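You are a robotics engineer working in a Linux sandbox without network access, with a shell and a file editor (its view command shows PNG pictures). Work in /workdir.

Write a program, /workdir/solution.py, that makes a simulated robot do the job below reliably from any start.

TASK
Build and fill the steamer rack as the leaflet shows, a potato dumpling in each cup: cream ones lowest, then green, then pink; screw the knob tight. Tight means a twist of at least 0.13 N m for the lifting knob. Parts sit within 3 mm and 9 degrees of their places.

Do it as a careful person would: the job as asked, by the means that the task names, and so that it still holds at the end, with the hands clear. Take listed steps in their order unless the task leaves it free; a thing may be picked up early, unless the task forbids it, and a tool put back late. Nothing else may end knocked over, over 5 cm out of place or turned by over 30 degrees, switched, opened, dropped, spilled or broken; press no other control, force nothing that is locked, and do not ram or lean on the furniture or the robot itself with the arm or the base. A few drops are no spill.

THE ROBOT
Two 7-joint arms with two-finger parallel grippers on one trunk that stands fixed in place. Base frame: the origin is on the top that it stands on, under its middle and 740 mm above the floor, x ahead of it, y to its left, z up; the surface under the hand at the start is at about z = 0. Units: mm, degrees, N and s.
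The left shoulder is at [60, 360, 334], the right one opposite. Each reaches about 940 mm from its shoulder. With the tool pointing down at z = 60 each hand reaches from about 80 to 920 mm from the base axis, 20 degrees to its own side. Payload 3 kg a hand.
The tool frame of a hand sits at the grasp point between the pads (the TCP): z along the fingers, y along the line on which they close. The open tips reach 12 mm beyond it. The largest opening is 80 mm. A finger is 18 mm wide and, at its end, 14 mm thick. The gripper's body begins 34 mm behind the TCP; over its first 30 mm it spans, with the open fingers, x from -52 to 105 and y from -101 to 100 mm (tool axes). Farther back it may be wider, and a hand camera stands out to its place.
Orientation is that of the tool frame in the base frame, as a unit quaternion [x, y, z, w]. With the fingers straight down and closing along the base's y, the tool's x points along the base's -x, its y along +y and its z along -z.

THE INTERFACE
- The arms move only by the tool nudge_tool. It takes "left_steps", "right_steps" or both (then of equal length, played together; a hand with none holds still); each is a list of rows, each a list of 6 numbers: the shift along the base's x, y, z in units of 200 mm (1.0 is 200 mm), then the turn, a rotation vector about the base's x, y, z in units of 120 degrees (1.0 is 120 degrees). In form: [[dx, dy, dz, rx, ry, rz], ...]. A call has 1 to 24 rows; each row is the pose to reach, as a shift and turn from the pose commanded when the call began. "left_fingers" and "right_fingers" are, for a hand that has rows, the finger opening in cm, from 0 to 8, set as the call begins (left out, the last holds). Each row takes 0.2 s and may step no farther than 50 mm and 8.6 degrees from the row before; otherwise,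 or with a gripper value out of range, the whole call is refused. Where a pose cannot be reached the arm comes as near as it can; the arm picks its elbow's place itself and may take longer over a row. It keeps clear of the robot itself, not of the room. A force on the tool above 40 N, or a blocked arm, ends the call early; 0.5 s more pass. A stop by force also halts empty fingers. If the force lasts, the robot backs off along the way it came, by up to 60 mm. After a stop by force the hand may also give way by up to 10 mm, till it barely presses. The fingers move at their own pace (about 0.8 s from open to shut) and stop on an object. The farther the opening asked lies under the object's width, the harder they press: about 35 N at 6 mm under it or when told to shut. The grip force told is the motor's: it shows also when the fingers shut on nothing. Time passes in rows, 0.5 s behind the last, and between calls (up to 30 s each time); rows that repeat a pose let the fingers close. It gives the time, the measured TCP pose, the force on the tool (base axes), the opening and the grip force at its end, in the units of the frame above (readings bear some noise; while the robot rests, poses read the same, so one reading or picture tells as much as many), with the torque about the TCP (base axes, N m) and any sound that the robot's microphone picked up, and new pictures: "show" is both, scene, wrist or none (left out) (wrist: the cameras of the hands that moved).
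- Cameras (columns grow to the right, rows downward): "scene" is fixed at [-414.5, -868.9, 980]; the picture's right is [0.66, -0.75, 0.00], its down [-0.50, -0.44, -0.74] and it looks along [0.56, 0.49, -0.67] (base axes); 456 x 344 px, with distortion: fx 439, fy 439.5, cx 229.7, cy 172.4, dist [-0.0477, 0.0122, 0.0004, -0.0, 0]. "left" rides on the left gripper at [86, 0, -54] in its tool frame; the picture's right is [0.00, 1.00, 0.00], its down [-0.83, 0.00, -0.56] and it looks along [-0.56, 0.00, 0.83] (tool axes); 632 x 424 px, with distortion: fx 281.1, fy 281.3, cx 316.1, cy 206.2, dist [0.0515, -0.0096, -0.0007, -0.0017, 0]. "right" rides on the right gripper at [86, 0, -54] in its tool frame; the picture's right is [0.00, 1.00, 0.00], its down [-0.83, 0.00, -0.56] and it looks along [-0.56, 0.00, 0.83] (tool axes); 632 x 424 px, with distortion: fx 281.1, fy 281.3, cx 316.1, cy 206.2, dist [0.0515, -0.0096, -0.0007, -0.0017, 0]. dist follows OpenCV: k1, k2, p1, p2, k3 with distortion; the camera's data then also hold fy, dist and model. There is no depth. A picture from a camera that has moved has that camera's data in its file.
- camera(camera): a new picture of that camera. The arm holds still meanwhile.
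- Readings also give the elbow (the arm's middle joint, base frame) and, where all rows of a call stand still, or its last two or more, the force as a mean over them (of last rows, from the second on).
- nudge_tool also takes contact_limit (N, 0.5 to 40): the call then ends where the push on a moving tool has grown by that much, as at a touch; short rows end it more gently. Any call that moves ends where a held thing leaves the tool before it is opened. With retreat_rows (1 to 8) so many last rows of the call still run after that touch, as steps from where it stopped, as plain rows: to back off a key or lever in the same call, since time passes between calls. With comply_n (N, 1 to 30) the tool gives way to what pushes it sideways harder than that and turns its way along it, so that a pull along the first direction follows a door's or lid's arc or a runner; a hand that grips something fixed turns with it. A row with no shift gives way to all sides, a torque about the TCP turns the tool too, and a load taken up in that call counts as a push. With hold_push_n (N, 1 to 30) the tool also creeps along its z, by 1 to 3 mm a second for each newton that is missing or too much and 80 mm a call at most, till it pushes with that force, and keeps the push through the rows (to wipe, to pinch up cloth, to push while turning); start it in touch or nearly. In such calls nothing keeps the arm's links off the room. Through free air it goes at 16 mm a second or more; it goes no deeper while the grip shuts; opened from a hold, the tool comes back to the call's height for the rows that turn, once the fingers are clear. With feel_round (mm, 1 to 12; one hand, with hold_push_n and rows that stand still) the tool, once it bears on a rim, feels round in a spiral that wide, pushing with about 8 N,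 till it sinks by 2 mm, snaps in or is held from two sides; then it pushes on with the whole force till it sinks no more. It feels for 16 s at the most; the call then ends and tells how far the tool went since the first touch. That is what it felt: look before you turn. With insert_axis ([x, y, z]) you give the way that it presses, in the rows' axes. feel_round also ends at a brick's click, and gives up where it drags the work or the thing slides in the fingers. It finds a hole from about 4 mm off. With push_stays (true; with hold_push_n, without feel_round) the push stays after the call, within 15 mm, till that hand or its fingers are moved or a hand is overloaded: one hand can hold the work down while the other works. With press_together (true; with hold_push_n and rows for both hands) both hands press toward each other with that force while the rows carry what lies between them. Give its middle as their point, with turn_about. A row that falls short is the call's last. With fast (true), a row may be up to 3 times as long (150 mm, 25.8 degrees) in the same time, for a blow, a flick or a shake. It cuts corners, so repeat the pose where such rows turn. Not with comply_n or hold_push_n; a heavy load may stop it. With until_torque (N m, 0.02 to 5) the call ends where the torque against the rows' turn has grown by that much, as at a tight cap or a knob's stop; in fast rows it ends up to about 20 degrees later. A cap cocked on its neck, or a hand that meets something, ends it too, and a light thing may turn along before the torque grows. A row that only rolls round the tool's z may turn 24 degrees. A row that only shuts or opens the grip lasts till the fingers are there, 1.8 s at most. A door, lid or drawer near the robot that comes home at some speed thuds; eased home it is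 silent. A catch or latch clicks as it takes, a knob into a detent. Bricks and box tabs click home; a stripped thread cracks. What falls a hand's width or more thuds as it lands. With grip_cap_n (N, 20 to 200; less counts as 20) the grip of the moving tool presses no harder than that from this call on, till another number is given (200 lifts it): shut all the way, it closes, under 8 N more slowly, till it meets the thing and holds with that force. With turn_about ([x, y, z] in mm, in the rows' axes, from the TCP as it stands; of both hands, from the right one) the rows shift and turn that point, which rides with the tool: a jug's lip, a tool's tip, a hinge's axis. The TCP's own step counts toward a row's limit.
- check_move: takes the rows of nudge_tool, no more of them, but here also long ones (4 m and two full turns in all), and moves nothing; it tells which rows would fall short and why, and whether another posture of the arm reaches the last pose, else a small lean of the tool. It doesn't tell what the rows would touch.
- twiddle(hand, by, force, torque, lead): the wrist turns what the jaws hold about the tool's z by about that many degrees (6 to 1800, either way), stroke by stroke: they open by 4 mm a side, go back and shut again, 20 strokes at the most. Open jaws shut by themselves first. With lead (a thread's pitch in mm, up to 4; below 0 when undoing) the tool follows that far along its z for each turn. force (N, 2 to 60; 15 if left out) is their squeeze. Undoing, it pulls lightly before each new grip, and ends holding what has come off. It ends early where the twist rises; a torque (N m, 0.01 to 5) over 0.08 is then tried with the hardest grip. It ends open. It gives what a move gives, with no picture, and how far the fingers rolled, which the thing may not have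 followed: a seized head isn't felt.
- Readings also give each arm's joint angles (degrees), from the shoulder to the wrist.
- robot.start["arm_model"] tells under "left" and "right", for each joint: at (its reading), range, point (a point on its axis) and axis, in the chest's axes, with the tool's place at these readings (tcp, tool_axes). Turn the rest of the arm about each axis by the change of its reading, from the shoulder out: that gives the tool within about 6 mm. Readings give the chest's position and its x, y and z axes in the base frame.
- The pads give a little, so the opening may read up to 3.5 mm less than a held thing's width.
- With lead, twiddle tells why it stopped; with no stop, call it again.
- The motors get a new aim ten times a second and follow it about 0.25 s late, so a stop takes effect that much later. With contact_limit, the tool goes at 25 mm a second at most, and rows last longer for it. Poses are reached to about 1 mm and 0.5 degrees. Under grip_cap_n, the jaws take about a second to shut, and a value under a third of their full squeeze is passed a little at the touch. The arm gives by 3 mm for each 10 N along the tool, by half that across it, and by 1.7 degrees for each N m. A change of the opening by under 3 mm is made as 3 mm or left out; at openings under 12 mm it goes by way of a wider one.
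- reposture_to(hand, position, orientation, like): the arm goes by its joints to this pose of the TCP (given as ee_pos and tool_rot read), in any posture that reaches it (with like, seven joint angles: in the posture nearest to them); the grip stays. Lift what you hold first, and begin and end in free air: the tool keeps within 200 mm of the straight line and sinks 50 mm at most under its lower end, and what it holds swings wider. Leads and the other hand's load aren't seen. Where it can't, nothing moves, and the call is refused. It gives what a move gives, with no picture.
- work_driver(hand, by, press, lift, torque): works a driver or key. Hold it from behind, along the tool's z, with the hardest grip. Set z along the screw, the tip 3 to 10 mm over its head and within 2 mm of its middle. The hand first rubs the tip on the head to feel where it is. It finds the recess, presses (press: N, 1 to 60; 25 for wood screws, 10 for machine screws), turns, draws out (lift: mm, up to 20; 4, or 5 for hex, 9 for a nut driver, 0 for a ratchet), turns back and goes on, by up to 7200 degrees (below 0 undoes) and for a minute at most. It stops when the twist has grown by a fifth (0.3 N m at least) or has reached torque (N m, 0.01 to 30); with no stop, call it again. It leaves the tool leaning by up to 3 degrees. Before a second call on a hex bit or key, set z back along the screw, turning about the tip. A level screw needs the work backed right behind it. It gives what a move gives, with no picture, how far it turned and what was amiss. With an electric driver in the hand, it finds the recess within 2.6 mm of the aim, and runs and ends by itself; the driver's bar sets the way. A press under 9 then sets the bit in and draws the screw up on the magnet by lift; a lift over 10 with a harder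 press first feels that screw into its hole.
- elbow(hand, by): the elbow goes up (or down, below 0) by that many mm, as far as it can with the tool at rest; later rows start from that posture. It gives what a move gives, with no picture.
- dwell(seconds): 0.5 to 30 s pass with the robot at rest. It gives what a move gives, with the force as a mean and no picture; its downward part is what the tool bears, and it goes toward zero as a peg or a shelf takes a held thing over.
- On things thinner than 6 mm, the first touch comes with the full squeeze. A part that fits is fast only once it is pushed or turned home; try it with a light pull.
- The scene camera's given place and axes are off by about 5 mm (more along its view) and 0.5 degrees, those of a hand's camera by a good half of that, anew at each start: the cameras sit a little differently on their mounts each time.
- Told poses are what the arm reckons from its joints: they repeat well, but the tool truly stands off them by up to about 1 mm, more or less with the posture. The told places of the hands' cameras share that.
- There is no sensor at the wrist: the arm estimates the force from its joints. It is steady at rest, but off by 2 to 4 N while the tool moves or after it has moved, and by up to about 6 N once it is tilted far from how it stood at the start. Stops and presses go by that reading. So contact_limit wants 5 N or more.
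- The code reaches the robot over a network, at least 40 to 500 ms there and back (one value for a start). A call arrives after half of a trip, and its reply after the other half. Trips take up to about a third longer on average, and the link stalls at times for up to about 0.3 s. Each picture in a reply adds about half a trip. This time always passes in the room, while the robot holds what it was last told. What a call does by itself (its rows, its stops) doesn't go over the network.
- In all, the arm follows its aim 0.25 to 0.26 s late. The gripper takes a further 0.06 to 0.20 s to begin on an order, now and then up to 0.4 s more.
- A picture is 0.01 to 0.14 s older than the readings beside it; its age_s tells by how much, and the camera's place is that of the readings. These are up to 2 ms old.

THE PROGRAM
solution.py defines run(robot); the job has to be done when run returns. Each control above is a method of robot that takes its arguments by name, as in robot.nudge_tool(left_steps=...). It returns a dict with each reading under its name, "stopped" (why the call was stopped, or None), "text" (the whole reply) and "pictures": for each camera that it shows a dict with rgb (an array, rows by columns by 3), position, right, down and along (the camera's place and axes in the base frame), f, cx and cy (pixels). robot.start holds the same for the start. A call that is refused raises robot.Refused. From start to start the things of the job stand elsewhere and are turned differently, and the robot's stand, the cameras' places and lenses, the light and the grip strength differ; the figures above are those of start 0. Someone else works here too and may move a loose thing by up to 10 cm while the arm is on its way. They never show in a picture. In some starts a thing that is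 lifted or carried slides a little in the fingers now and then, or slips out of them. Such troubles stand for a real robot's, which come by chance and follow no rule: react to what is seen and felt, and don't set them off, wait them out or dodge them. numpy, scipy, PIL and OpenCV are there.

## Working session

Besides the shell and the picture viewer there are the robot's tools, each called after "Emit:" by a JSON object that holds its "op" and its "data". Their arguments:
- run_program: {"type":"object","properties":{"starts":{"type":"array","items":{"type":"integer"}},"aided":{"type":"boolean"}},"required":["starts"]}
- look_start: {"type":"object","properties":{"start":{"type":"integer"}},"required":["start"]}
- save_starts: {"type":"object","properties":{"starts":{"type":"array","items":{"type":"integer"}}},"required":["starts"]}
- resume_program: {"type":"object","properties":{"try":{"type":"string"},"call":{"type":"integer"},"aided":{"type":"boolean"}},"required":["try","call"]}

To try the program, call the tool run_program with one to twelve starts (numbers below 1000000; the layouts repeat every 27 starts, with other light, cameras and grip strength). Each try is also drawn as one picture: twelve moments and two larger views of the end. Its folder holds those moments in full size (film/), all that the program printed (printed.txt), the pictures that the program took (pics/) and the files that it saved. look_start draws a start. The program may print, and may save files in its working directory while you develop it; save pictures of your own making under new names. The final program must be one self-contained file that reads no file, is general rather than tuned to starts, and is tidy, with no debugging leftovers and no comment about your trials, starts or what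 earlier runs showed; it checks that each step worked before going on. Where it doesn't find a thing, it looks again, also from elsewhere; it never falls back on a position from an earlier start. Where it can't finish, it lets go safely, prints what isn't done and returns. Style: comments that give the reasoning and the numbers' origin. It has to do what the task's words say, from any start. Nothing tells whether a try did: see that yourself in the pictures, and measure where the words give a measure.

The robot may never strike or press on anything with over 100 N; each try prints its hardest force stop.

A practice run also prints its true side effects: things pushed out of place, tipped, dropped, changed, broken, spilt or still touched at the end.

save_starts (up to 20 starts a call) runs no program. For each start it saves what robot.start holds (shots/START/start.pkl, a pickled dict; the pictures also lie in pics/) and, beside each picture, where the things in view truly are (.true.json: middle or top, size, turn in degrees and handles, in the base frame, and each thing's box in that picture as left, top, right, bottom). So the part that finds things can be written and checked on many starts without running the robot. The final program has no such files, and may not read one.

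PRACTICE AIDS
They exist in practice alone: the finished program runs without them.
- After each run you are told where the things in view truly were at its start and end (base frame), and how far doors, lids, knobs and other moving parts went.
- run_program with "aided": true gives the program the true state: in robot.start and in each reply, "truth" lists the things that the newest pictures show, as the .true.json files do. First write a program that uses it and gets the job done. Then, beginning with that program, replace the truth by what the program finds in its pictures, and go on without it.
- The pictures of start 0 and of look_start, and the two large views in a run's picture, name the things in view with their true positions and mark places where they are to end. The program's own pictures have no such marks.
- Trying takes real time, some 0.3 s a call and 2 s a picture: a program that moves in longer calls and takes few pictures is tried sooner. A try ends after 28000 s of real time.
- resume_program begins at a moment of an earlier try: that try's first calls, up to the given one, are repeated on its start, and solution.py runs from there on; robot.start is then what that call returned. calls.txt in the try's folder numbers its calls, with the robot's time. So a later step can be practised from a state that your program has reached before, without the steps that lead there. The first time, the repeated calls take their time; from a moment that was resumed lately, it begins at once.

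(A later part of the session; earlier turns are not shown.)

```bash
cd /workdir; wc -l src/*.py dbg.py dev.py; cat mk.sh lg.sh; cat src/10_base.py src/20_view.py
```

```text
   96 src/10_base.py
  102 src/20_view.py
  537 src/30_find.py
  152 src/40_room.py
  157 src/50_hand.py
  114 src/60_parts.py
  730 src/70_job.py
   56 dbg.py
   31 dev.py
 1975 total
#!/bin/bash
# mk.sh [extra files]: solution.py = src + extras
cd /workdir; python - "$@" <<'PY'
import glob,sys
parts=[open(f).read().rstrip('\n')+'\n' for f in sorted(glob.glob('src/[0-9]*.py'))+sys.argv[1:]]
open('solution.py','w').write('\n\n'.join(parts))
PY
python -m py_compile solution.py
#!/bin/bash
# lg.sh RUN : condensed log
grep -v "{'taken'\|{\"right joints\|{\"left joints" runs/$1/printed.txt | sed "s/; the commanded pose.*//; s/  */ /g" | cut -c1-${2:-150}
"""Builds and fills the dumpling steamer as its leaflet shows.

The leaflet's order: foot; three times a tray, then a spacer tube and four dumplings
(cream, green, pink); lid; knob. The right arm does the work and finds everything
with its hand camera, which it first calibrates on the perforations of a tray.
The post is taller than the fingers are long, so the hand leans away from it and
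can lower each part right down to its seat.

Units are mm, degrees and N. A pose is [x, y, z, yaw, pitch, roll] of the TCP. With
all angles 0 the fingers point down and the camera is on the side of -x; with a
negative pitch the hand leans away from the camera's side, which puts the camera on top.
"""
import re
from itertools import combinations, islice, permutations, product

import cv2
import numpy as np
from scipy.optimize import least_squares
from scipy.spatial import cKDTree
from scipy.spatial.transform import Rotation

# The parts, as measured in calibrated close-up pictures.
FOOT_R, FOOT_RIM, COLLAR_TOP = 68.0, 11.0, 24.0
POST_HALF, POST_SHOULDER, POST_TOP, STUD_FACE_R = 5.0, 174.0, 189.0, 2.0
TRAY_R, PLATE, HUB_R, HUB_TOP, HOLE_HALF = 76.0, 3.0, 12.5, 18.0, 5.5
CUP_AT, CUP_R, CUP_TOP, DOT_Z = 47.4, 25.0, 13.5, 3.3
TUBE_R, TUBE_BORE, TUBE_H = 11.25, 7.5, 28.0
LID_R, LID_TOP = 60.0, 12.0
KNOB_R, KNOB_H, NECK_R, KNOB_SEAT, THREAD_PITCH = 17.5, 28.0, 10.0, 175.6, 1.0
DUMPLING_R, DUMPLING_H, BOARD_TOP = 20.0, 29.0, 10.0
STOREY = HUB_TOP + TUBE_H
COLOURS = ("cream", "green", "pink")
STACK = ["tray", "tube"] * 3 + ["lid", "knob"]

UP = np.array([0.0, 0.0, 1.0])
FINGERS_DOWN = np.diag([-1.0, 1.0, -1.0])


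class Trouble(Exception):
    """A step did not work out; the caller looks again and has another go."""


def heading(angle):
    """Level unit vector(s) at this angle from the base's x."""
    a = np.radians(angle)
    return np.stack([np.cos(a), np.sin(a), np.zeros_like(a)], -1)


def bearing(v):
    return np.degrees(np.arctan2(v[..., 1], v[..., 0]))


def wrap(angle, period=360.0):
    return (angle + period / 2) % period - period / 2


def at_height(p, z):
    return np.array([p[0], p[1], z], float)


def apart(a, b):
    """Level distance."""
    return np.hypot(a[0] - b[0], a[1] - b[1])


def spin(yaw):
    return Rotation.from_euler("z", yaw, degrees=True).as_matrix()


def turned(vector):
    return Rotation.from_rotvec(vector, degrees=True).as_matrix()


def pose(p, yaw, pitch, roll=0.0):
    return np.array([p[0], p[1], p[2], yaw, pitch, roll], float)


def lifted(q, dz):
    return q + [0, 0, dz, 0, 0, 0]


def axes_of(q):
    """The tool's axes (columns) at the pose(s) q."""
    angles = np.asarray(q)[..., 3:6] * [1, -1, 1]
    return Rotation.from_euler("ZYX", angles, degrees=True).as_matrix() @ FINGERS_DOWN


def pose_from(p, axes, yaw_near):
    yaw, pitch, roll = Rotation.from_matrix(axes @ FINGERS_DOWN).as_euler("ZYX", degrees=True)
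    return pose(p, yaw_near + wrap(yaw - yaw_near), -pitch, roll)


def ring(radius, z, count):
    return radius * heading(np.arange(count) * 360.0 / count) + z * UP


# ---------------------------------------------------------------- pictures

def camera_axes(picture):
    told = np.column_stack([picture["right"], picture["down"], picture["along"]])
    return Rotation.from_matrix(told).as_matrix()


def blur(image, sigma):
    return cv2.GaussianBlur(image, None, sigma)


def disc_kernel(diameter):
    size = int(diameter) // 2 * 2 + 1
    return cv2.getStructuringElement(cv2.MORPH_ELLIPSE, (size, size))


def look_up(image, uv, outside=np.nan):
    """The image's values at pixel positions of any shape."""
    flat = uv.reshape(-1, uv.shape[-2] if uv.ndim > 1 else 1, 2).astype(np.float32)
    values = cv2.remap(image, flat[..., 0], flat[..., 1], cv2.INTER_LINEAR,
                       borderValue=(outside,) * 3)
    return values.reshape(uv.shape[:-1] + image.shape[2:])


class View:
    """A hand camera's picture, with the camera's place corrected by `mount`
    (a shift and a turn in the camera's own axes)."""

    def __init__(self, picture, mount, tool_in_camera, opening):
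        self.K = np.array([[picture["f"], 0, picture["cx"]],
                           [0, picture["fy"], picture["cy"]], [0, 0, 1]])
        self.dist = np.array(picture["dist"], float)
        self.told = np.array(picture["position"], float), camera_axes(picture)
        self.tcp = self.told[0] + self.told[1] @ tool_in_camera[0]
        self.tool_axes = self.told[1] @ tool_in_camera[1]
        self.remount(mount)
        # In logarithms, shade and colour cast are mere offsets.
        self.log = np.log(picture["rgb"].astype(np.float32) + 6)
        self.grey = self.log.mean(2)
        # Blur leaves an edge in its place only in the plain values.
        self.light = picture["rgb"].astype(np.float32).mean(2)
        self.free = self._past_fingers(opening)

    def remount(self, mount):
        self.eye = self.told[0] + self.told[1] @ mount[:3]
        self.axes = self.told[1] @ turned(mount[3:])

    def project(self, points):
        c = (np.asarray(points, float) - self.eye) @ self.axes
        depth = np.maximum(c[..., 2], 1.0)
        x, y = np.clip(c[..., 0] / depth, -2, 2), np.clip(c[..., 1] / depth, -2, 2)
        k1, k2, p1, p2, k3 = self.dist
        r2 = x * x + y * y
        gain = 1 + r2 * (k1 + r2 * (k2 + r2 * k3))
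        xd = x * gain + 2 * p1 * x * y + p2 * (r2 + 2 * x * x)
        yd = y * gain + p1 * (r2 + 2 * y * y) + 2 * p2 * x * y
        return np.stack([xd, yd], -1) * np.diag(self.K)[:2] + self.K[:2, 2]

    def rays(self, uv):
        """Unit directions of sight through these pixels."""
        n = cv2.undistortPoints(np.asarray(uv, float).reshape(-1, 1, 2), self.K, self.dist)[:, 0]
        d = np.column_stack([n, np.ones(len(n))]) @ self.axes.T
        return d / np.linalg.norm(d, axis=1, keepdims=True)

    def on_level(self, uv, z):
        d = self.rays(uv)
        return self.eye + d * (z - self.eye[2]) / np.minimum(d[:, 2:], -1e-3)

    def sees(self, points):
        """Which of the points lie in the picture and not behind a finger."""
        return look_up(self.free, self.project(points), 0) > 0.99

    def flat(self, image, centre, half, step, axes=np.eye(3)):
        """The image redrawn on a square of a plane, and the plane's point for each pixel."""
        a = np.arange(-half, half + step / 2, step)
        points = centre + a[:, None, None] * axes[:, 0] + a[None, :, None] * axes[:, 1]
        return look_up(image, self.project(points)), points

    def _past_fingers(self, opening):
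        free = np.ones(self.grey.shape, np.float32)
        for low, high in finger_boxes(opening):
            corners = box_corners(low - 2, high + 2) @ self.tool_axes.T + self.tcp
            cv2.fillConvexPoly(free, cv2.convexHull(self.project(corners).astype(np.int32)), 0)
        return free

    def tints(self, table):
        """Per pixel: warmth (red over blue) and greenness, both counted from the table's."""
        return tints_of(blur(self.log, 1.0)) - table


def tints_of(log):
    r, g, b = log[..., 0], log[..., 1], log[..., 2]
    return np.stack([r - b, g - (r + b) / 2], -1)


def table_tint(view):
    """The table's colour: the commonest one in a view from high above."""
    tints = tints_of(blur(view.log, 2.0))[view.free > 0][::7]
    bluer = tints[tints[:, 0] <= np.percentile(tints[:, 0], 55)]
    return np.median(bluer, axis=0)
```

```bash
cd /workdir; cat src/30_find.py
```

```text
# ---------------------------------------------------------------- finding things
# Tints counted from the table's blue: steel has a warmth of 0.15 to 0.4, wood and
# dumplings over 0.5. Greenness is about -0.04 for wood, 0 for steel, 0.09 for cream,
# 0.47 for green and -0.43 for pink dumplings.

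def on_table(point):
    """Whether this lies ahead of the robot's bases and between the side walls."""
    return 60 < point[0] < 720 and -780 < point[1] < 420


def not_table(view, table):
    """1 where a pixel shows anything but the table; NaN behind the fingers."""
    warmth = view.tints(table)[..., 0]
    glare = view.log.min(2) > np.log(235)
    return np.where(view.free > 0, (warmth > 0.1) | glare, np.nan).astype(np.float32)


def ring_mean(image, inner, outer):
    """Mean of the known pixels in a ring round each pixel, and the share that is known."""
    r = np.hypot(*(np.indices((2 * int(outer) + 3,) * 2) - int(outer) - 1))
    kernel = ((r >= inner) & (r <= outer)).astype(np.float32)
    kernel /= kernel.sum()
    known = cv2.filter2D(np.isfinite(image).astype(np.float32), -1, kernel,
                         borderType=cv2.BORDER_CONSTANT)
    total = cv2.filter2D(np.nan_to_num(image), -1, kernel, borderType=cv2.BORDER_CONSTANT)
    return total / np.maximum(known, 1e-3), known


def peaks(score, least, spacing):
    """Rows and columns of the local maxima over `least`, the best first."""
    score = np.nan_to_num(score, nan=-9).astype(np.float32)
    tops = np.argwhere((score >= cv2.dilate(score, np.ones((5, 5)))) & (score > least))
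    kept = []
    for top in sorted(tops, key=lambda t: -score[tuple(t)]):
        if all(np.hypot(*(top - k)) > spacing for k in kept):
            kept.append(top)
    return [tuple(k) for k in kept]


def vertex(before, at, after):
    """Where the parabola through three samples peaks, from the middle one."""
    return np.clip((before - after) / np.minimum(2 * (before - 2 * at + after), -1e-9), -1, 1)


def below_camera(view, z):
    """Middle and half width of the square at height z that the picture covers best."""
    middle = view.on_level(view.K[:2, 2], z)[0]
    return middle, min(1.1 * np.linalg.norm(middle - view.eye), 480)


def edge_points(view, image, points, normals, reach):
    """Slides each point along its normal to where the image rises most steeply.
    Returns the moved points of those that met an edge."""
    steps = np.linspace(-reach, reach, 41)
    line = points[:, None] + steps[:, None] * normals[:, None]
    values = cv2.GaussianBlur(look_up(image, view.project(line)), (7, 1), 1.2)
    rise = np.nan_to_num(np.gradient(values, axis=1))
    rows, k = np.arange(len(points)), rise[:, 1:-1].argmax(1) + 1
    best = rise[rows, k]
    shift = steps[k] + vertex(rise[rows, k - 1], best, rise[rows, k + 1]) * reach / 20
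    met = view.sees(line).all(1) & (best > 0.3 * np.median(best)) & (abs(shift) < 0.9 * reach)
    return (points + shift[:, None] * normals)[met], met


def fit_circle(view, image, centre, radius, reach):
    """The level circle near the given one across which the image rises outwards:
    its centre, its radius and the share of its outline that agrees."""
    normals = ring(1, 0, 72)
    centre, share = np.array(centre, float), 0.0
    for span in (reach, reach * 0.6):
        found, _ = edge_points(view, image, centre + radius * normals, normals, span)
        if len(found) < 18:
            return centre, radius, 0.0
        fit = least_squares(lambda x: np.hypot(*(found[:, :2] - x[:2]).T) - x[2],
                            [*centre[:2], radius], loss="cauchy", f_scale=reach / 12)
        centre[:2], radius = fit.x[:2], fit.x[2]
        share = np.sum(abs(fit.fun) < reach / 5) / len(normals)
    return centre, radius, share


def find_discs(view, table, kinds, least=0.62):
    """Discs against the table's blue. `kinds` maps a name to the radius and height of its
    rim; the result lists (name, centre), the clearest first."""
    step, found = 1.5, []
    steel = not_table(view, table) * (view.tints(table)[..., 0] < 0.55)
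    for name, (radius, z) in kinds.items():
        flat, points = view.flat(steel, *below_camera(view, z), step)
        inner, known = ring_mean(flat, (radius - 5) / step, radius / step)
        outer, _ = ring_mean(flat, (radius + 2.5) / step, (radius + 7) / step)
        score = np.where(known > 0.7, inner - outer, 0)
        found += [(score[k], name, points[k]) for k in peaks(score, least, 60 / step)]
    kept = []
    for _, name, centre in sorted(found, key=lambda disc: -disc[0]):
        if all(apart(centre, other) > 50 for _, other in kept):
            kept.append((name, centre))
    return kept


def colour_masks(tints):
    warmth, green = tints[..., 0], tints[..., 1]
    return {"cream": (warmth > 0.48) & (green > 0.025) & (green < 0.22),
            "green": (warmth > 0.4) & (green > 0.22), "pink": (warmth > 0.4) & (green < -0.22)}


def find_dumplings(view, table, support=None):
    """Colour and middle of the underside of each dumpling. Unless `support` tells the height
    that they lie on, it is the table's where that shows round them, and else the board's."""
    tints, solid, found = view.tints(table), not_table(view, table), []
    for colour, mask in colour_masks(tints).items():
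        mask = cv2.morphologyEx((mask & (view.free > 0)).astype(np.uint8), cv2.MORPH_OPEN,
                                disc_kernel(7))
        depth = cv2.distanceTransform(mask, cv2.DIST_L2, 5)
        for row, column in peaks(depth, 5, 10):
            z = support
            if z is None:
                around = [column, row] + ring(1.45 * depth[row, column], 0, 36)[:, :2]
                z = 0.0 if np.sum(look_up(solid, around) < 0.5) > 14 else BOARD_TOP
            guess = view.on_level([column, row], z + DUMPLING_H / 2)[0]
            radius = depth[row, column] * np.linalg.norm(guess - view.eye) / view.K[0, 0]
            if (10 < radius < 30 and on_table(guess)
                    and all(apart(guess, other) > 15 for _, other in found)):
                middle = fit_dumpling(view, tints, guess, colour)
                if middle is not None and all(apart(middle, other) > 15 for _, other in found):
                    found.append((colour, at_height(middle, z)))
    return found


def fit_dumpling(view, tints, guess, colour):
    """The middle of a dumpling of this colour near the guess and at its height, or None.
    Stretched in z it is a ball, which the rays through its outline touch."""
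    stretch, middle = np.array([1, 1, 2 * DUMPLING_R / DUMPLING_H]), guess

    def misses(x, rays):
        to_middle = (at_height(x, guess[2]) - view.eye) * stretch
        return np.linalg.norm(np.cross(rays, to_middle), axis=1) - x[2]

    for reach in (9.0, 5.0, 3.5):
        core = np.median(look_up(tints, view.project(middle + ring(7, 0, 12)), 0), axis=0)
        # Neither shade nor a neighbour's reflection has quite the colour of its core.
        unlike = cv2.magnitude(tints[..., 0] - float(core[0]), 3 * (tints[..., 1] - float(core[1])))
        across = np.linalg.svd([(middle - view.eye) * stretch])[2][1:]
        normals = ring(1, 0, 48)[:, :2] @ across / stretch
        outline, _ = edge_points(view, unlike, middle + (DUMPLING_R - 0.5) * normals, normals, reach)
        if len(outline) < 10 or not colour_masks(core)[colour]:
            return None
        rays = (outline - view.eye) * stretch
        fit = least_squares(misses, [*middle[:2], DUMPLING_R], loss="cauchy", f_scale=reach / 7,
                            args=[rays / np.linalg.norm(rays, axis=1, keepdims=True)])
        middle = at_height(fit.x, guess[2])
    beyond = look_up(unlike, view.project(middle + 1.2 * (outline - middle)))
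    is_round = np.sum((abs(fit.fun) < 1.3) & (beyond > 0.17)) > max(0.55 * len(outline), 11)
    return middle if is_round and 0.8 < fit.x[2] / DUMPLING_R < 1.15 else None


def find_tubes(view, middle, half):
    """Centres of tube ends that face up in this level square: a dark bore in a bright ring."""
    grey, points = view.flat(np.where(view.free > 0, view.grey, np.nan), middle, half, 1.0)
    bore, known = ring_mean(grey, 0, 4.5)
    smooth = blur(grey, 0.8)
    rim = np.sort([np.roll(smooth, np.round(d[:2]).astype(int), (0, 1))
                   for d in ring(9.3, 0, 16)], axis=0)[1]
    found = []
    for k in peaks(np.where(known > 0.95, rim - bore, 0), 0.4, 15):
        centre, radius, share = fit_circle(view, view.light, points[k], TUBE_BORE, 3.0)
        if share > 0.7 and abs(radius - TUBE_BORE) < 1.3:
            found.append(centre)
    return found


def fit_tube(view, top):
    """Middle of a standing tube's upper end within 6 mm of this point, or None."""
    end, clearness = fit_rings(view, top, (TUBE_BORE, TUBE_R), 6)
    bore, wall = (look_up(view.grey, view.project(end + ring(r, 0, 24))) for r in (4.5, 9.4))
    say('   rings', end - top, clearness, np.percentile(wall, 20) - np.median(bore))
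    if clearness < 1.5 or np.percentile(wall, 20) - np.median(bore) < 0.2:
        return None
    return view.on_level(view.project(end), top[2])[0]


def tube_shows(view, top, way):
    """Whether the post passes through a tube's end at this point. Seen from the side `way`,
    square to a face of the post, the bore shows as a dark gap right and left of it."""
    contrasts = []
    for side in heading(way + np.array([90, -90])):
        grey = look_up(view.grey, view.project(top + np.arange(4.5, 11.1, 0.25)[:, None] * side))
        contrasts.append(grey[-11:].max() - grey[:12].min())
    return min(contrasts) > 0.45


def find_knobs(view, table):
    """Centres of the tops of black, knob-sized lumps with the bare table round them."""
    step = 1.5
    square = (*below_camera(view, KNOB_H - 5), step)
    grey, points = view.flat(np.where(view.free > 0, view.grey, np.nan), *square)
    solid, _ = view.flat(not_table(view, table), *square)
    warmth, _ = view.flat(view.tints(table)[..., 0], *square)
    core, known = ring_mean(grey, 0, 13 / step)
    spread = np.sqrt(abs(ring_mean(grey ** 2, 0, 13 / step)[0] - core ** 2))
    around, known_around = ring_mean(grey, 26 / step, 32 / step)
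    likely = ((known > 0.95) & (known_around > 0.5) & (spread < 0.3)
              & (ring_mean(solid, 26 / step, 32 / step)[0] < 0.5)
              & (ring_mean(solid, 0, 13 / step)[0] > 0.6)
              & (ring_mean(warmth, 0, 13 / step)[0] < 0.45))
    found = []
    for k in peaks(np.where(likely, around - core, 0), 0.45, 30 / step):
        centre, radius, share = fit_circle(view, view.grey, at_height(points[k], KNOB_H - 1),
                                           KNOB_R, 7.0)
        if share > 0.5 and abs(radius - KNOB_R) < 3:
            found.append(centre)
    return found


def fit_neck(view, guess):
    """Middle of the knob's underside, from the arc of its round, black neck that faces
    a slanting camera; or None."""
    normals = heading(bearing(view.eye - guess) + np.linspace(-32, 32, 17))
    found, _ = edge_points(view, view.grey, guess + NECK_R * normals, normals, 6.0)
    if len(found) < 11:
        return None
    fit = least_squares(lambda x: np.hypot(*(found[:, :2] - x).T) - NECK_R, guess[:2],
                        loss="cauchy", f_scale=0.2)
    middle = at_height(fit.x, guess[2])
    inside, outside = (np.median(look_up(view.grey, view.project(middle + r * normals)))
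                       for r in (NECK_R - 2, NECK_R + 3))
    return middle if np.median(abs(fit.fun)) < 0.3 and outside - inside > 0.25 else None


def knob_gap(view, post):
    """How far the knob stands above its seat, or None if there is none on the stud. Seen from
    the side, its black head overhangs the neck and stands out against the bright lid."""
    offsets = np.outer([1, -1], np.linspace(13, 15, 5)).reshape(-1, 1)
    seated = at_height(post, KNOB_SEAT + 7.5) + offsets * heading(bearing(view.eye - post) + 90)
    found, _ = edge_points(view, view.grey, seated + 3 * UP, np.tile(-UP, (10, 1)), 10.0)
    if len(found) < 8:
        return None
    above, below = (np.median(look_up(view.grey, view.project(found + dz * UP))) for dz in (4, -4))
    say('   gap', found[:, 2] - seated[0, 2], below - above)
    return found[:, 2].mean() - seated[0, 2] if below - above > 0.5 else None


def find_leaflet(views, table):
    """Middle, backward direction and half width of the leaflet's lower edge, or None.
    It is the first long stretch of paper that is met on the way out from the robot."""
    step, middle = 3.0, np.array([500.0, -200.0, 0.0])
    flats = [view.flat(not_table(view, table), middle, 480, step) for view in views]
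    votes, points = np.array([flat for flat, _ in flats]), flats[0][1]
    paper = np.nansum(votes, 0) > 0.99 * np.isfinite(votes).sum(0)
    unseen = np.isnan(votes).all(0)
    # No part is as much as 200 mm long.
    wide = cv2.morphologyEx((paper | unseen).astype(np.uint8), cv2.MORPH_OPEN,
                            np.ones((9, int(200 / step))), borderValue=0) & paper
    wide[points[..., 0] < middle[0]] = 0
    columns = np.flatnonzero(wide.any(0))
    edge = points[wide.argmax(0)[columns], columns]
    best = None
    for angle in np.arange(-30, 30.1, 0.5) if len(edge) else ():
        depth = edge @ heading(angle)
        agree = abs(depth - depth[:, None]) < 4
        on_line = agree[agree.sum(1).argmax()]
        if best is None or on_line.sum() > len(best[1]):
            best = heading(angle), edge[on_line]
    if best is None or len(best[1]) < 120 / step:
        return None
    # Its ends are where the table shows again behind that line.
    back, edge = best
    along, inside = np.arange(-600, 600, 5.0), edge[len(edge) // 2]
    probes = inside + 25 * back + along[:, None] * np.cross(UP, back)
    bare = np.any([look_up(not_table(view, table), view.project(probes)) < 0.5 for view in views], 0)
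    ends = along[bare & (along < 0)].max(initial=-600), along[bare & (along > 0)].min(initial=600)
    return inside + np.mean(ends) * np.cross(UP, back), back, np.ptp(ends) / 2


CUPS = CUP_AT * heading(np.arange(4) * 90.0 + 45)
CUP_DOTS = np.vstack([[0, 0, 0], ring(8.0, 0, 4), ring(15.2, 0, 12)])
TRAY_DOTS = (CUPS[:, None] + CUP_DOTS).reshape(-1, 3) + DOT_Z * UP


def find_dots(view, origin, axes):
    """The perforations round a tray's guessed pose, as points in the plane of its dots."""
    step = 0.4
    grey, points = view.flat(view.grey, origin + axes[:, 2] * DOT_Z, 100, step, axes)
    smooth = blur(grey, 1.0 / step)
    xx, yy, xy = (cv2.Sobel(smooth, -1, *order, scale=0.25 / step ** 2)
                  for order in ((2, 0), (0, 2), (1, 1)))
    # A dot curves up in every direction; an edge or a groove does not.
    dip = np.nan_to_num((xx + yy) / 2 - np.hypot((xx - yy) / 2, xy))
    top = (dip >= cv2.dilate(dip, np.ones((9, 9)))) & (dip > 0.03)
    i, j = np.nonzero(top[1:-1, 1:-1])
    i, j = i + 1, j + 1
    bowl = np.nan_to_num(xx + yy)
    di = vertex(bowl[i - 1, j], bowl[i, j], bowl[i + 1, j])
    dj = vertex(bowl[i, j - 1], bowl[i, j], bowl[i, j + 1])
    dots = points[i, j] + step * (di[:, None] * axes[:, 0] + dj[:, None] * axes[:, 1])
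    return dots[view.sees(dots)] if len(dots) else dots


def cup_centres(dots):
    """The dots that have four others evenly round them and a ring of more beyond."""
    if len(dots) < 17:
        return np.zeros((0, 3))
    distance, index = cKDTree(dots).query(dots, 17)
    inner = distance[:, 1:5].mean(1)
    lopsided = np.linalg.norm(dots[index[:, 1:5]].mean(1) - dots, axis=1)
    outer = (abs(distance[:, 5:] / inner[:, None] - 1.9) < 0.25).sum(1)
    return dots[(abs(inner - 8) < 2) & (lopsided < 0.7) & (outer >= 8)
                & (np.ptp(distance[:, 1:5], axis=1) < 2)]


class TrayFit:
    """A tray's pose (the middle of its underside and its axes) from its perforations."""

    def __init__(self, origin, axes):
        self.origin, self.axes = np.array(origin, float), axes
        self.model = self.pixels = np.zeros((0, 3))

    @property
    def yaw(self):
        return bearing(self.axes[:, 0])

    @property
    def tilt(self):
        return np.degrees(np.arccos(min(self.axes[2, 2], 1.0)))

    def solve(self, view, model, pixels, level=False):
        def placed(x):
            return self.origin + x[:3], turned(x[3:]) @ self.axes

        def misses(x):
            origin, axes = placed(x)
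            stay = x[[2, 3, 4]] * (3.0 if level else 0.02)
            return np.r_[(view.project(model @ axes.T + origin) - pixels).ravel(), stay]

        self.origin, self.axes = placed(least_squares(misses, np.zeros(6), loss="soft_l1",
                                                      f_scale=0.5).x)

    def refine(self, view, level=False):
        """From a pose that is right within 3 mm; tells how many dots agree."""
        for tolerance in (3.2, 1.5, 0.7):
            dots = find_dots(view, self.origin, self.axes)
            if len(dots) < 10:
                return 0
            distance, index = cKDTree(dots).query(TRAY_DOTS @ self.axes.T + self.origin)
            near = distance < tolerance
            if near.sum() < 10:
                return 0
            self.model, self.pixels = TRAY_DOTS[near], view.project(dots[index[near]])
            self.solve(view, self.model, self.pixels, level)
        return len(self.model)


def fit_tray(view, origin, axes, cups=3):
    """The tray within some 20 mm and 20 degrees of tilt of this pose, or None.
    At least so many empty cups have to show; fewer than two leave it level."""
    centres = cup_centres(find_dots(view, origin, axes))
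    local = (centres - origin) @ axes
    keep = abs(np.hypot(local[:, 0], local[:, 1]) - CUP_AT) < 24
    centres, local = centres[keep], local[keep]
    if not cups <= len(centres) <= 4:
        return None
    # Neighbouring cups lie along the tray's axes; the tray looks the same every 90 degrees.
    ways = [bearing(a - b) + 45 * (apart(a, b) > 80) for a, b in combinations(local, 2)]
    ways = np.radians(ways or [bearing(local[0]) + 45])
    turn = np.angle(np.sum(np.exp(4j * ways)), deg=True) / 4
    which = cKDTree(CUPS @ spin(turn).T).query(local)[1]
    if len(set(which)) < len(which):
        return None
    axes = axes @ spin(turn)
    tray = TrayFit(np.mean(centres - (CUPS[which] + DOT_Z * UP) @ axes.T, axis=0), axes)
    if len(centres) > 1:
        tray.solve(view, CUPS[which] + DOT_Z * UP, view.project(centres))
    return tray if tray.refine(view, level=len(centres) < 2) >= 12 * cups else None


def calibrate(views, trays, mount):
    """The camera's mount that makes several views of one tray on the table agree."""
    first = trays[0]
    quarters = [np.round((t.yaw - first.yaw) / 90) * 90 for t in trays]

    def misses(x):
        out = []
        for k, (view, tray) in enumerate(zip(views, trays)):
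            # The arm's own pose is good to some 0.3 mm and 0.05 degrees from view to view.
            slack = x[10 + 6 * k:16 + 6 * k]
            view.remount(x[:6] + slack)
            points = tray.model @ spin(x[9] + quarters[k]).T + x[6:9]
            out += [(view.project(points) - tray.pixels).ravel() / 0.2,
                    slack / [0.3, 0.3, 0.3, 0.05, 0.05, 0.05]]
        return np.concatenate(out + [[x[8] / 0.5]])

    start = np.r_[mount, first.origin[:2], 0, first.yaw, np.zeros(6 * len(views))]
    fit = least_squares(misses, start, loss="soft_l1")
    for view in views:
        view.remount(fit.x[:6])
    return fit.x[:6], np.abs(fit.x[10:].reshape(-1, 6)[:, :3]).max()


def fit_square(views, centre, outlines, play):
    """Centre and yaw of concentric level squares, given as (half side, height), whose edges
    show best within `play` of this point; and how much they stand out from other yaws."""
    step, half = 0.1, 12.0
    sides = np.repeat(np.arange(4) * 90.0, 9)
    along = np.tile(np.linspace(-0.85, 0.85, 9), 4)[:, None]
    slopes = [(size, np.dstack(np.gradient(blur(np.nan_to_num(
        view.flat(view.light, at_height(centre, z), half, step)[0]), 2.0))))
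              for size, z in outlines for view in views]

    def strength(shifts, yaw):
        normals, total = heading(yaw + sides)[:, :2], 0
        for size, slope in slopes:
            edge = size * (normals + along * heading(yaw + sides + 90)[:, :2])
            at = (shifts[:, None] + edge + half) / step
            across = (look_up(slope, at[..., ::-1], 0) * normals).sum(-1)
            rooted = np.sign(across) * np.sqrt(abs(across))
            total = total + abs(rooted.reshape(len(shifts), 4, -1).mean(2)).sum(1)
        return total

    grid = np.stack(np.meshgrid(*[np.linspace(-1, 1, 9)] * 2), -1).reshape(-1, 2)
    shift, yaws, typical = np.zeros(2), np.arange(0, 90, 2.0), None
    for span in (play, play / 4):
        scores = np.array([strength(shift + span * grid, yaw) for yaw in yaws])
        turn, place = np.unravel_index(scores.argmax(), scores.shape)
        shift, yaw = shift + span * grid[place], yaws[turn]
        typical, yaws = typical or np.median(scores.max(1)), yaw + np.arange(-3, 3.1, 0.2)
    return centre + at_height(shift, 0), yaw, scores.max() / typical


def fit_rings(view, centre, radii, play):
    """Centre of concentric level circles whose edges show best within `play` of this point,
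    whatever lies behind them; and how much they stand out. Their size tells their height."""
    step = max(radii) / 80
    half = 1.2 * max(radii) + play
    flat = blur(np.nan_to_num(view.flat(view.log, centre, half, step)[0]), 1.5)
    slopes, normals = np.gradient(flat, axis=(0, 1)), ring(1, 0, 60)[:, :2]

    def strength(shifts, size):
        total = 0
        for radius in radii:
            at = (shifts[:, None] + size * radius * normals + half)[..., ::-1] / step
            across = sum(look_up(slopes[k], at, 0) * normals[:, k, None] for k in (0, 1))
            total = total + np.sqrt(np.linalg.norm(across, axis=2)).mean(1)
        return total

    grid = np.stack(np.meshgrid(*[np.linspace(-1, 1, 21)] * 2), -1).reshape(-1, 2)
    shift, size, typical = np.zeros(2), 1.0, None
    for span, growth in ((play, 0.08), (play / 8, 0.02)):
        sizes = size + growth * np.linspace(-1, 1, 11)
        scores = np.array([strength(shift + span * grid, s) for s in sizes])
        which, place = np.unravel_index(scores.argmax(), scores.shape)
        shift, size, typical = shift + span * grid[place], sizes[which], typical or np.median(scores)
    return view.eye + (centre + at_height(shift, 0) - view.eye) / size, scores.max() / typical


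def fit_hole(view, centre):
    """Centre and yaw of the dark square hole near this point of a hub's top, or None."""
    grey, points = view.flat(view.grey, centre, 26, 0.4)
    inner, outer = ring_mean(grey, 0, 5 / 0.4)[0], ring_mean(grey, 8.5 / 0.4, 11.5 / 0.4)[0]
    for k in peaks(outer - inner, 0.3, 20)[:2]:
        place, yaw, clearness = fit_square([view], points[k], [(HOLE_HALF, centre[2])], 2.4)
        if clearness > 1.15:
            return place, yaw
    return None


def find_studs(view, guess, reach):
    """Where the stud's face may be, within reach of the guess: a light disc in a dark chamfer."""
    step = 0.2
    grey, points = view.flat(view.grey, at_height(guess, POST_TOP), reach + 3, step)
    face, known = ring_mean(grey, 0, 1.5 / step)
    smooth = blur(grey, 1.0)
    chamfer = np.sort([np.roll(smooth, np.round(d[:2] / step).astype(int), (0, 1))
                       for d in ring(2.45, 0, 16)], axis=0)[10]
    found = []
    for k in peaks(np.where(known > 0.95, face - chamfer, 0), 0.03, 3 / step)[:8]:
        centre, radius, share = fit_circle(view, -view.light, points[k], STUD_FACE_R, 0.9)
        if share > 0.5 and abs(radius - STUD_FACE_R) < 0.4 and apart(centre, guess) < reach:
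            found.append(centre)
    return found


def post_edges(yaw, lowest):
    """The edges of the post's top as pairs of ends. The square's chamfer is 1.4 mm wide and
    2.5 mm high; long edges come in halves, since what lies behind them may change."""
    squares = [ring(half * np.sqrt(2), z, 4) @ spin(yaw + 45).T for half, z in (
        (POST_HALF, lowest), (POST_HALF, POST_SHOULDER - 1), (POST_HALF - 1.4, POST_SHOULDER + 1.5))]
    long = [squares[:2]] + [(square, np.roll(square, 1, 0)) for square in squares[1:]]
    halves = [(end, (a + b) / 2) for a, b in long for end in (a, b)]
    face = ring(STUD_FACE_R, POST_TOP, 8)
    return np.vstack([np.stack(pair, 1)
                      for pair in halves + [squares[1:], (face, np.roll(face, 1, 0))]])


def post_strength(view, centres, yaws, lowest):
    """For each yaw and centre, how well the post's edges show."""
    du, dv = np.gradient(blur(view.log, 1.0), axis=(1, 0))
    scores = []
    for yaw in yaws:
        edges = post_edges(yaw, lowest)
        middles, eye = edges.mean(1), view.eye - centres.mean(0)
        sight = (middles + np.linspace(0.02, 0.5, 49)[:, None, None] * (eye - middles)) @ spin(yaw)
        x, y, z = np.moveaxis(abs(sight), 2, 0)
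        hidden = (((np.maximum(x, y) < POST_HALF - 0.2) & (z < POST_SHOULDER - 1))
                  | ((np.hypot(x, y) < 3.3) & (z < POST_TOP - 1))).any(0)
        a, b = np.moveaxis(view.project(centres[:, None, None] + edges[~hidden]), 2, 0)
        way = (b - a) / np.linalg.norm(b - a, axis=2, keepdims=True)
        across = np.mean([look_up(du, uv, 0) * way[..., 1:] - look_up(dv, uv, 0) * way[..., :1]
                          for uv in np.linspace(a, b, 11)[1::2]], axis=0)
        scores.append(np.sqrt(np.linalg.norm(across, axis=2)).mean(1))
    return np.array(scores)


def fit_post(views, guess, seat):
    """Place and yaw of the post within 8 mm of the guess, from views of its top from several
    sides, or None. Only the true post is seen in the same place from two of them."""
    centre, yaws = at_height(guess, 0), np.arange(0, 90, 5.0)
    for span, count in ((8.0, 33), (0.5, 11)):
        steps = np.linspace(-span, span, count)
        centres = centre + np.stack(np.meshgrid(steps, steps, [0]), -1).reshape(-1, 3)
        scores = np.array([post_strength(view, centres, yaws, max(seat + 2, 140)) for view in views])
        turn, place = np.unravel_index(scores.sum(0).argmax(), scores.shape[1:])
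        centre, yaw = centres[place], yaws[turn]
        alone = np.linalg.norm(centres[scores[:, turn].argmax(1)] - centre, axis=1)
        if np.sum(alone < 0.8) < 2:
            return None
        yaws = yaw + np.arange(-3, 3.1, 0.5)
    # The long, clear edges that face a camera give the truest yaw.
    along = np.linspace(-3.6, 3.6, 15)
    for _ in range(2):
        slants = []
        for view, side in product(views, yaw + np.arange(4) * 90):
            if abs(wrap(bearing(view.eye - centre) - side)) < 68:
                edge = (at_height(centre, POST_SHOULDER - 1) + (POST_HALF - 0.1) * heading(side)
                        + along[:, None] * heading(side + 90))
                found, met = edge_points(view, -view.light, edge, heading(np.full(15, side)), 0.9)
                if met.sum() > 11:
                    slants.append(-np.polyfit(along[met], (found - centre) @ heading(side), 1)[0])
        yaw += np.degrees(np.median(slants)) if slants else 0
    return centre, yaw
```

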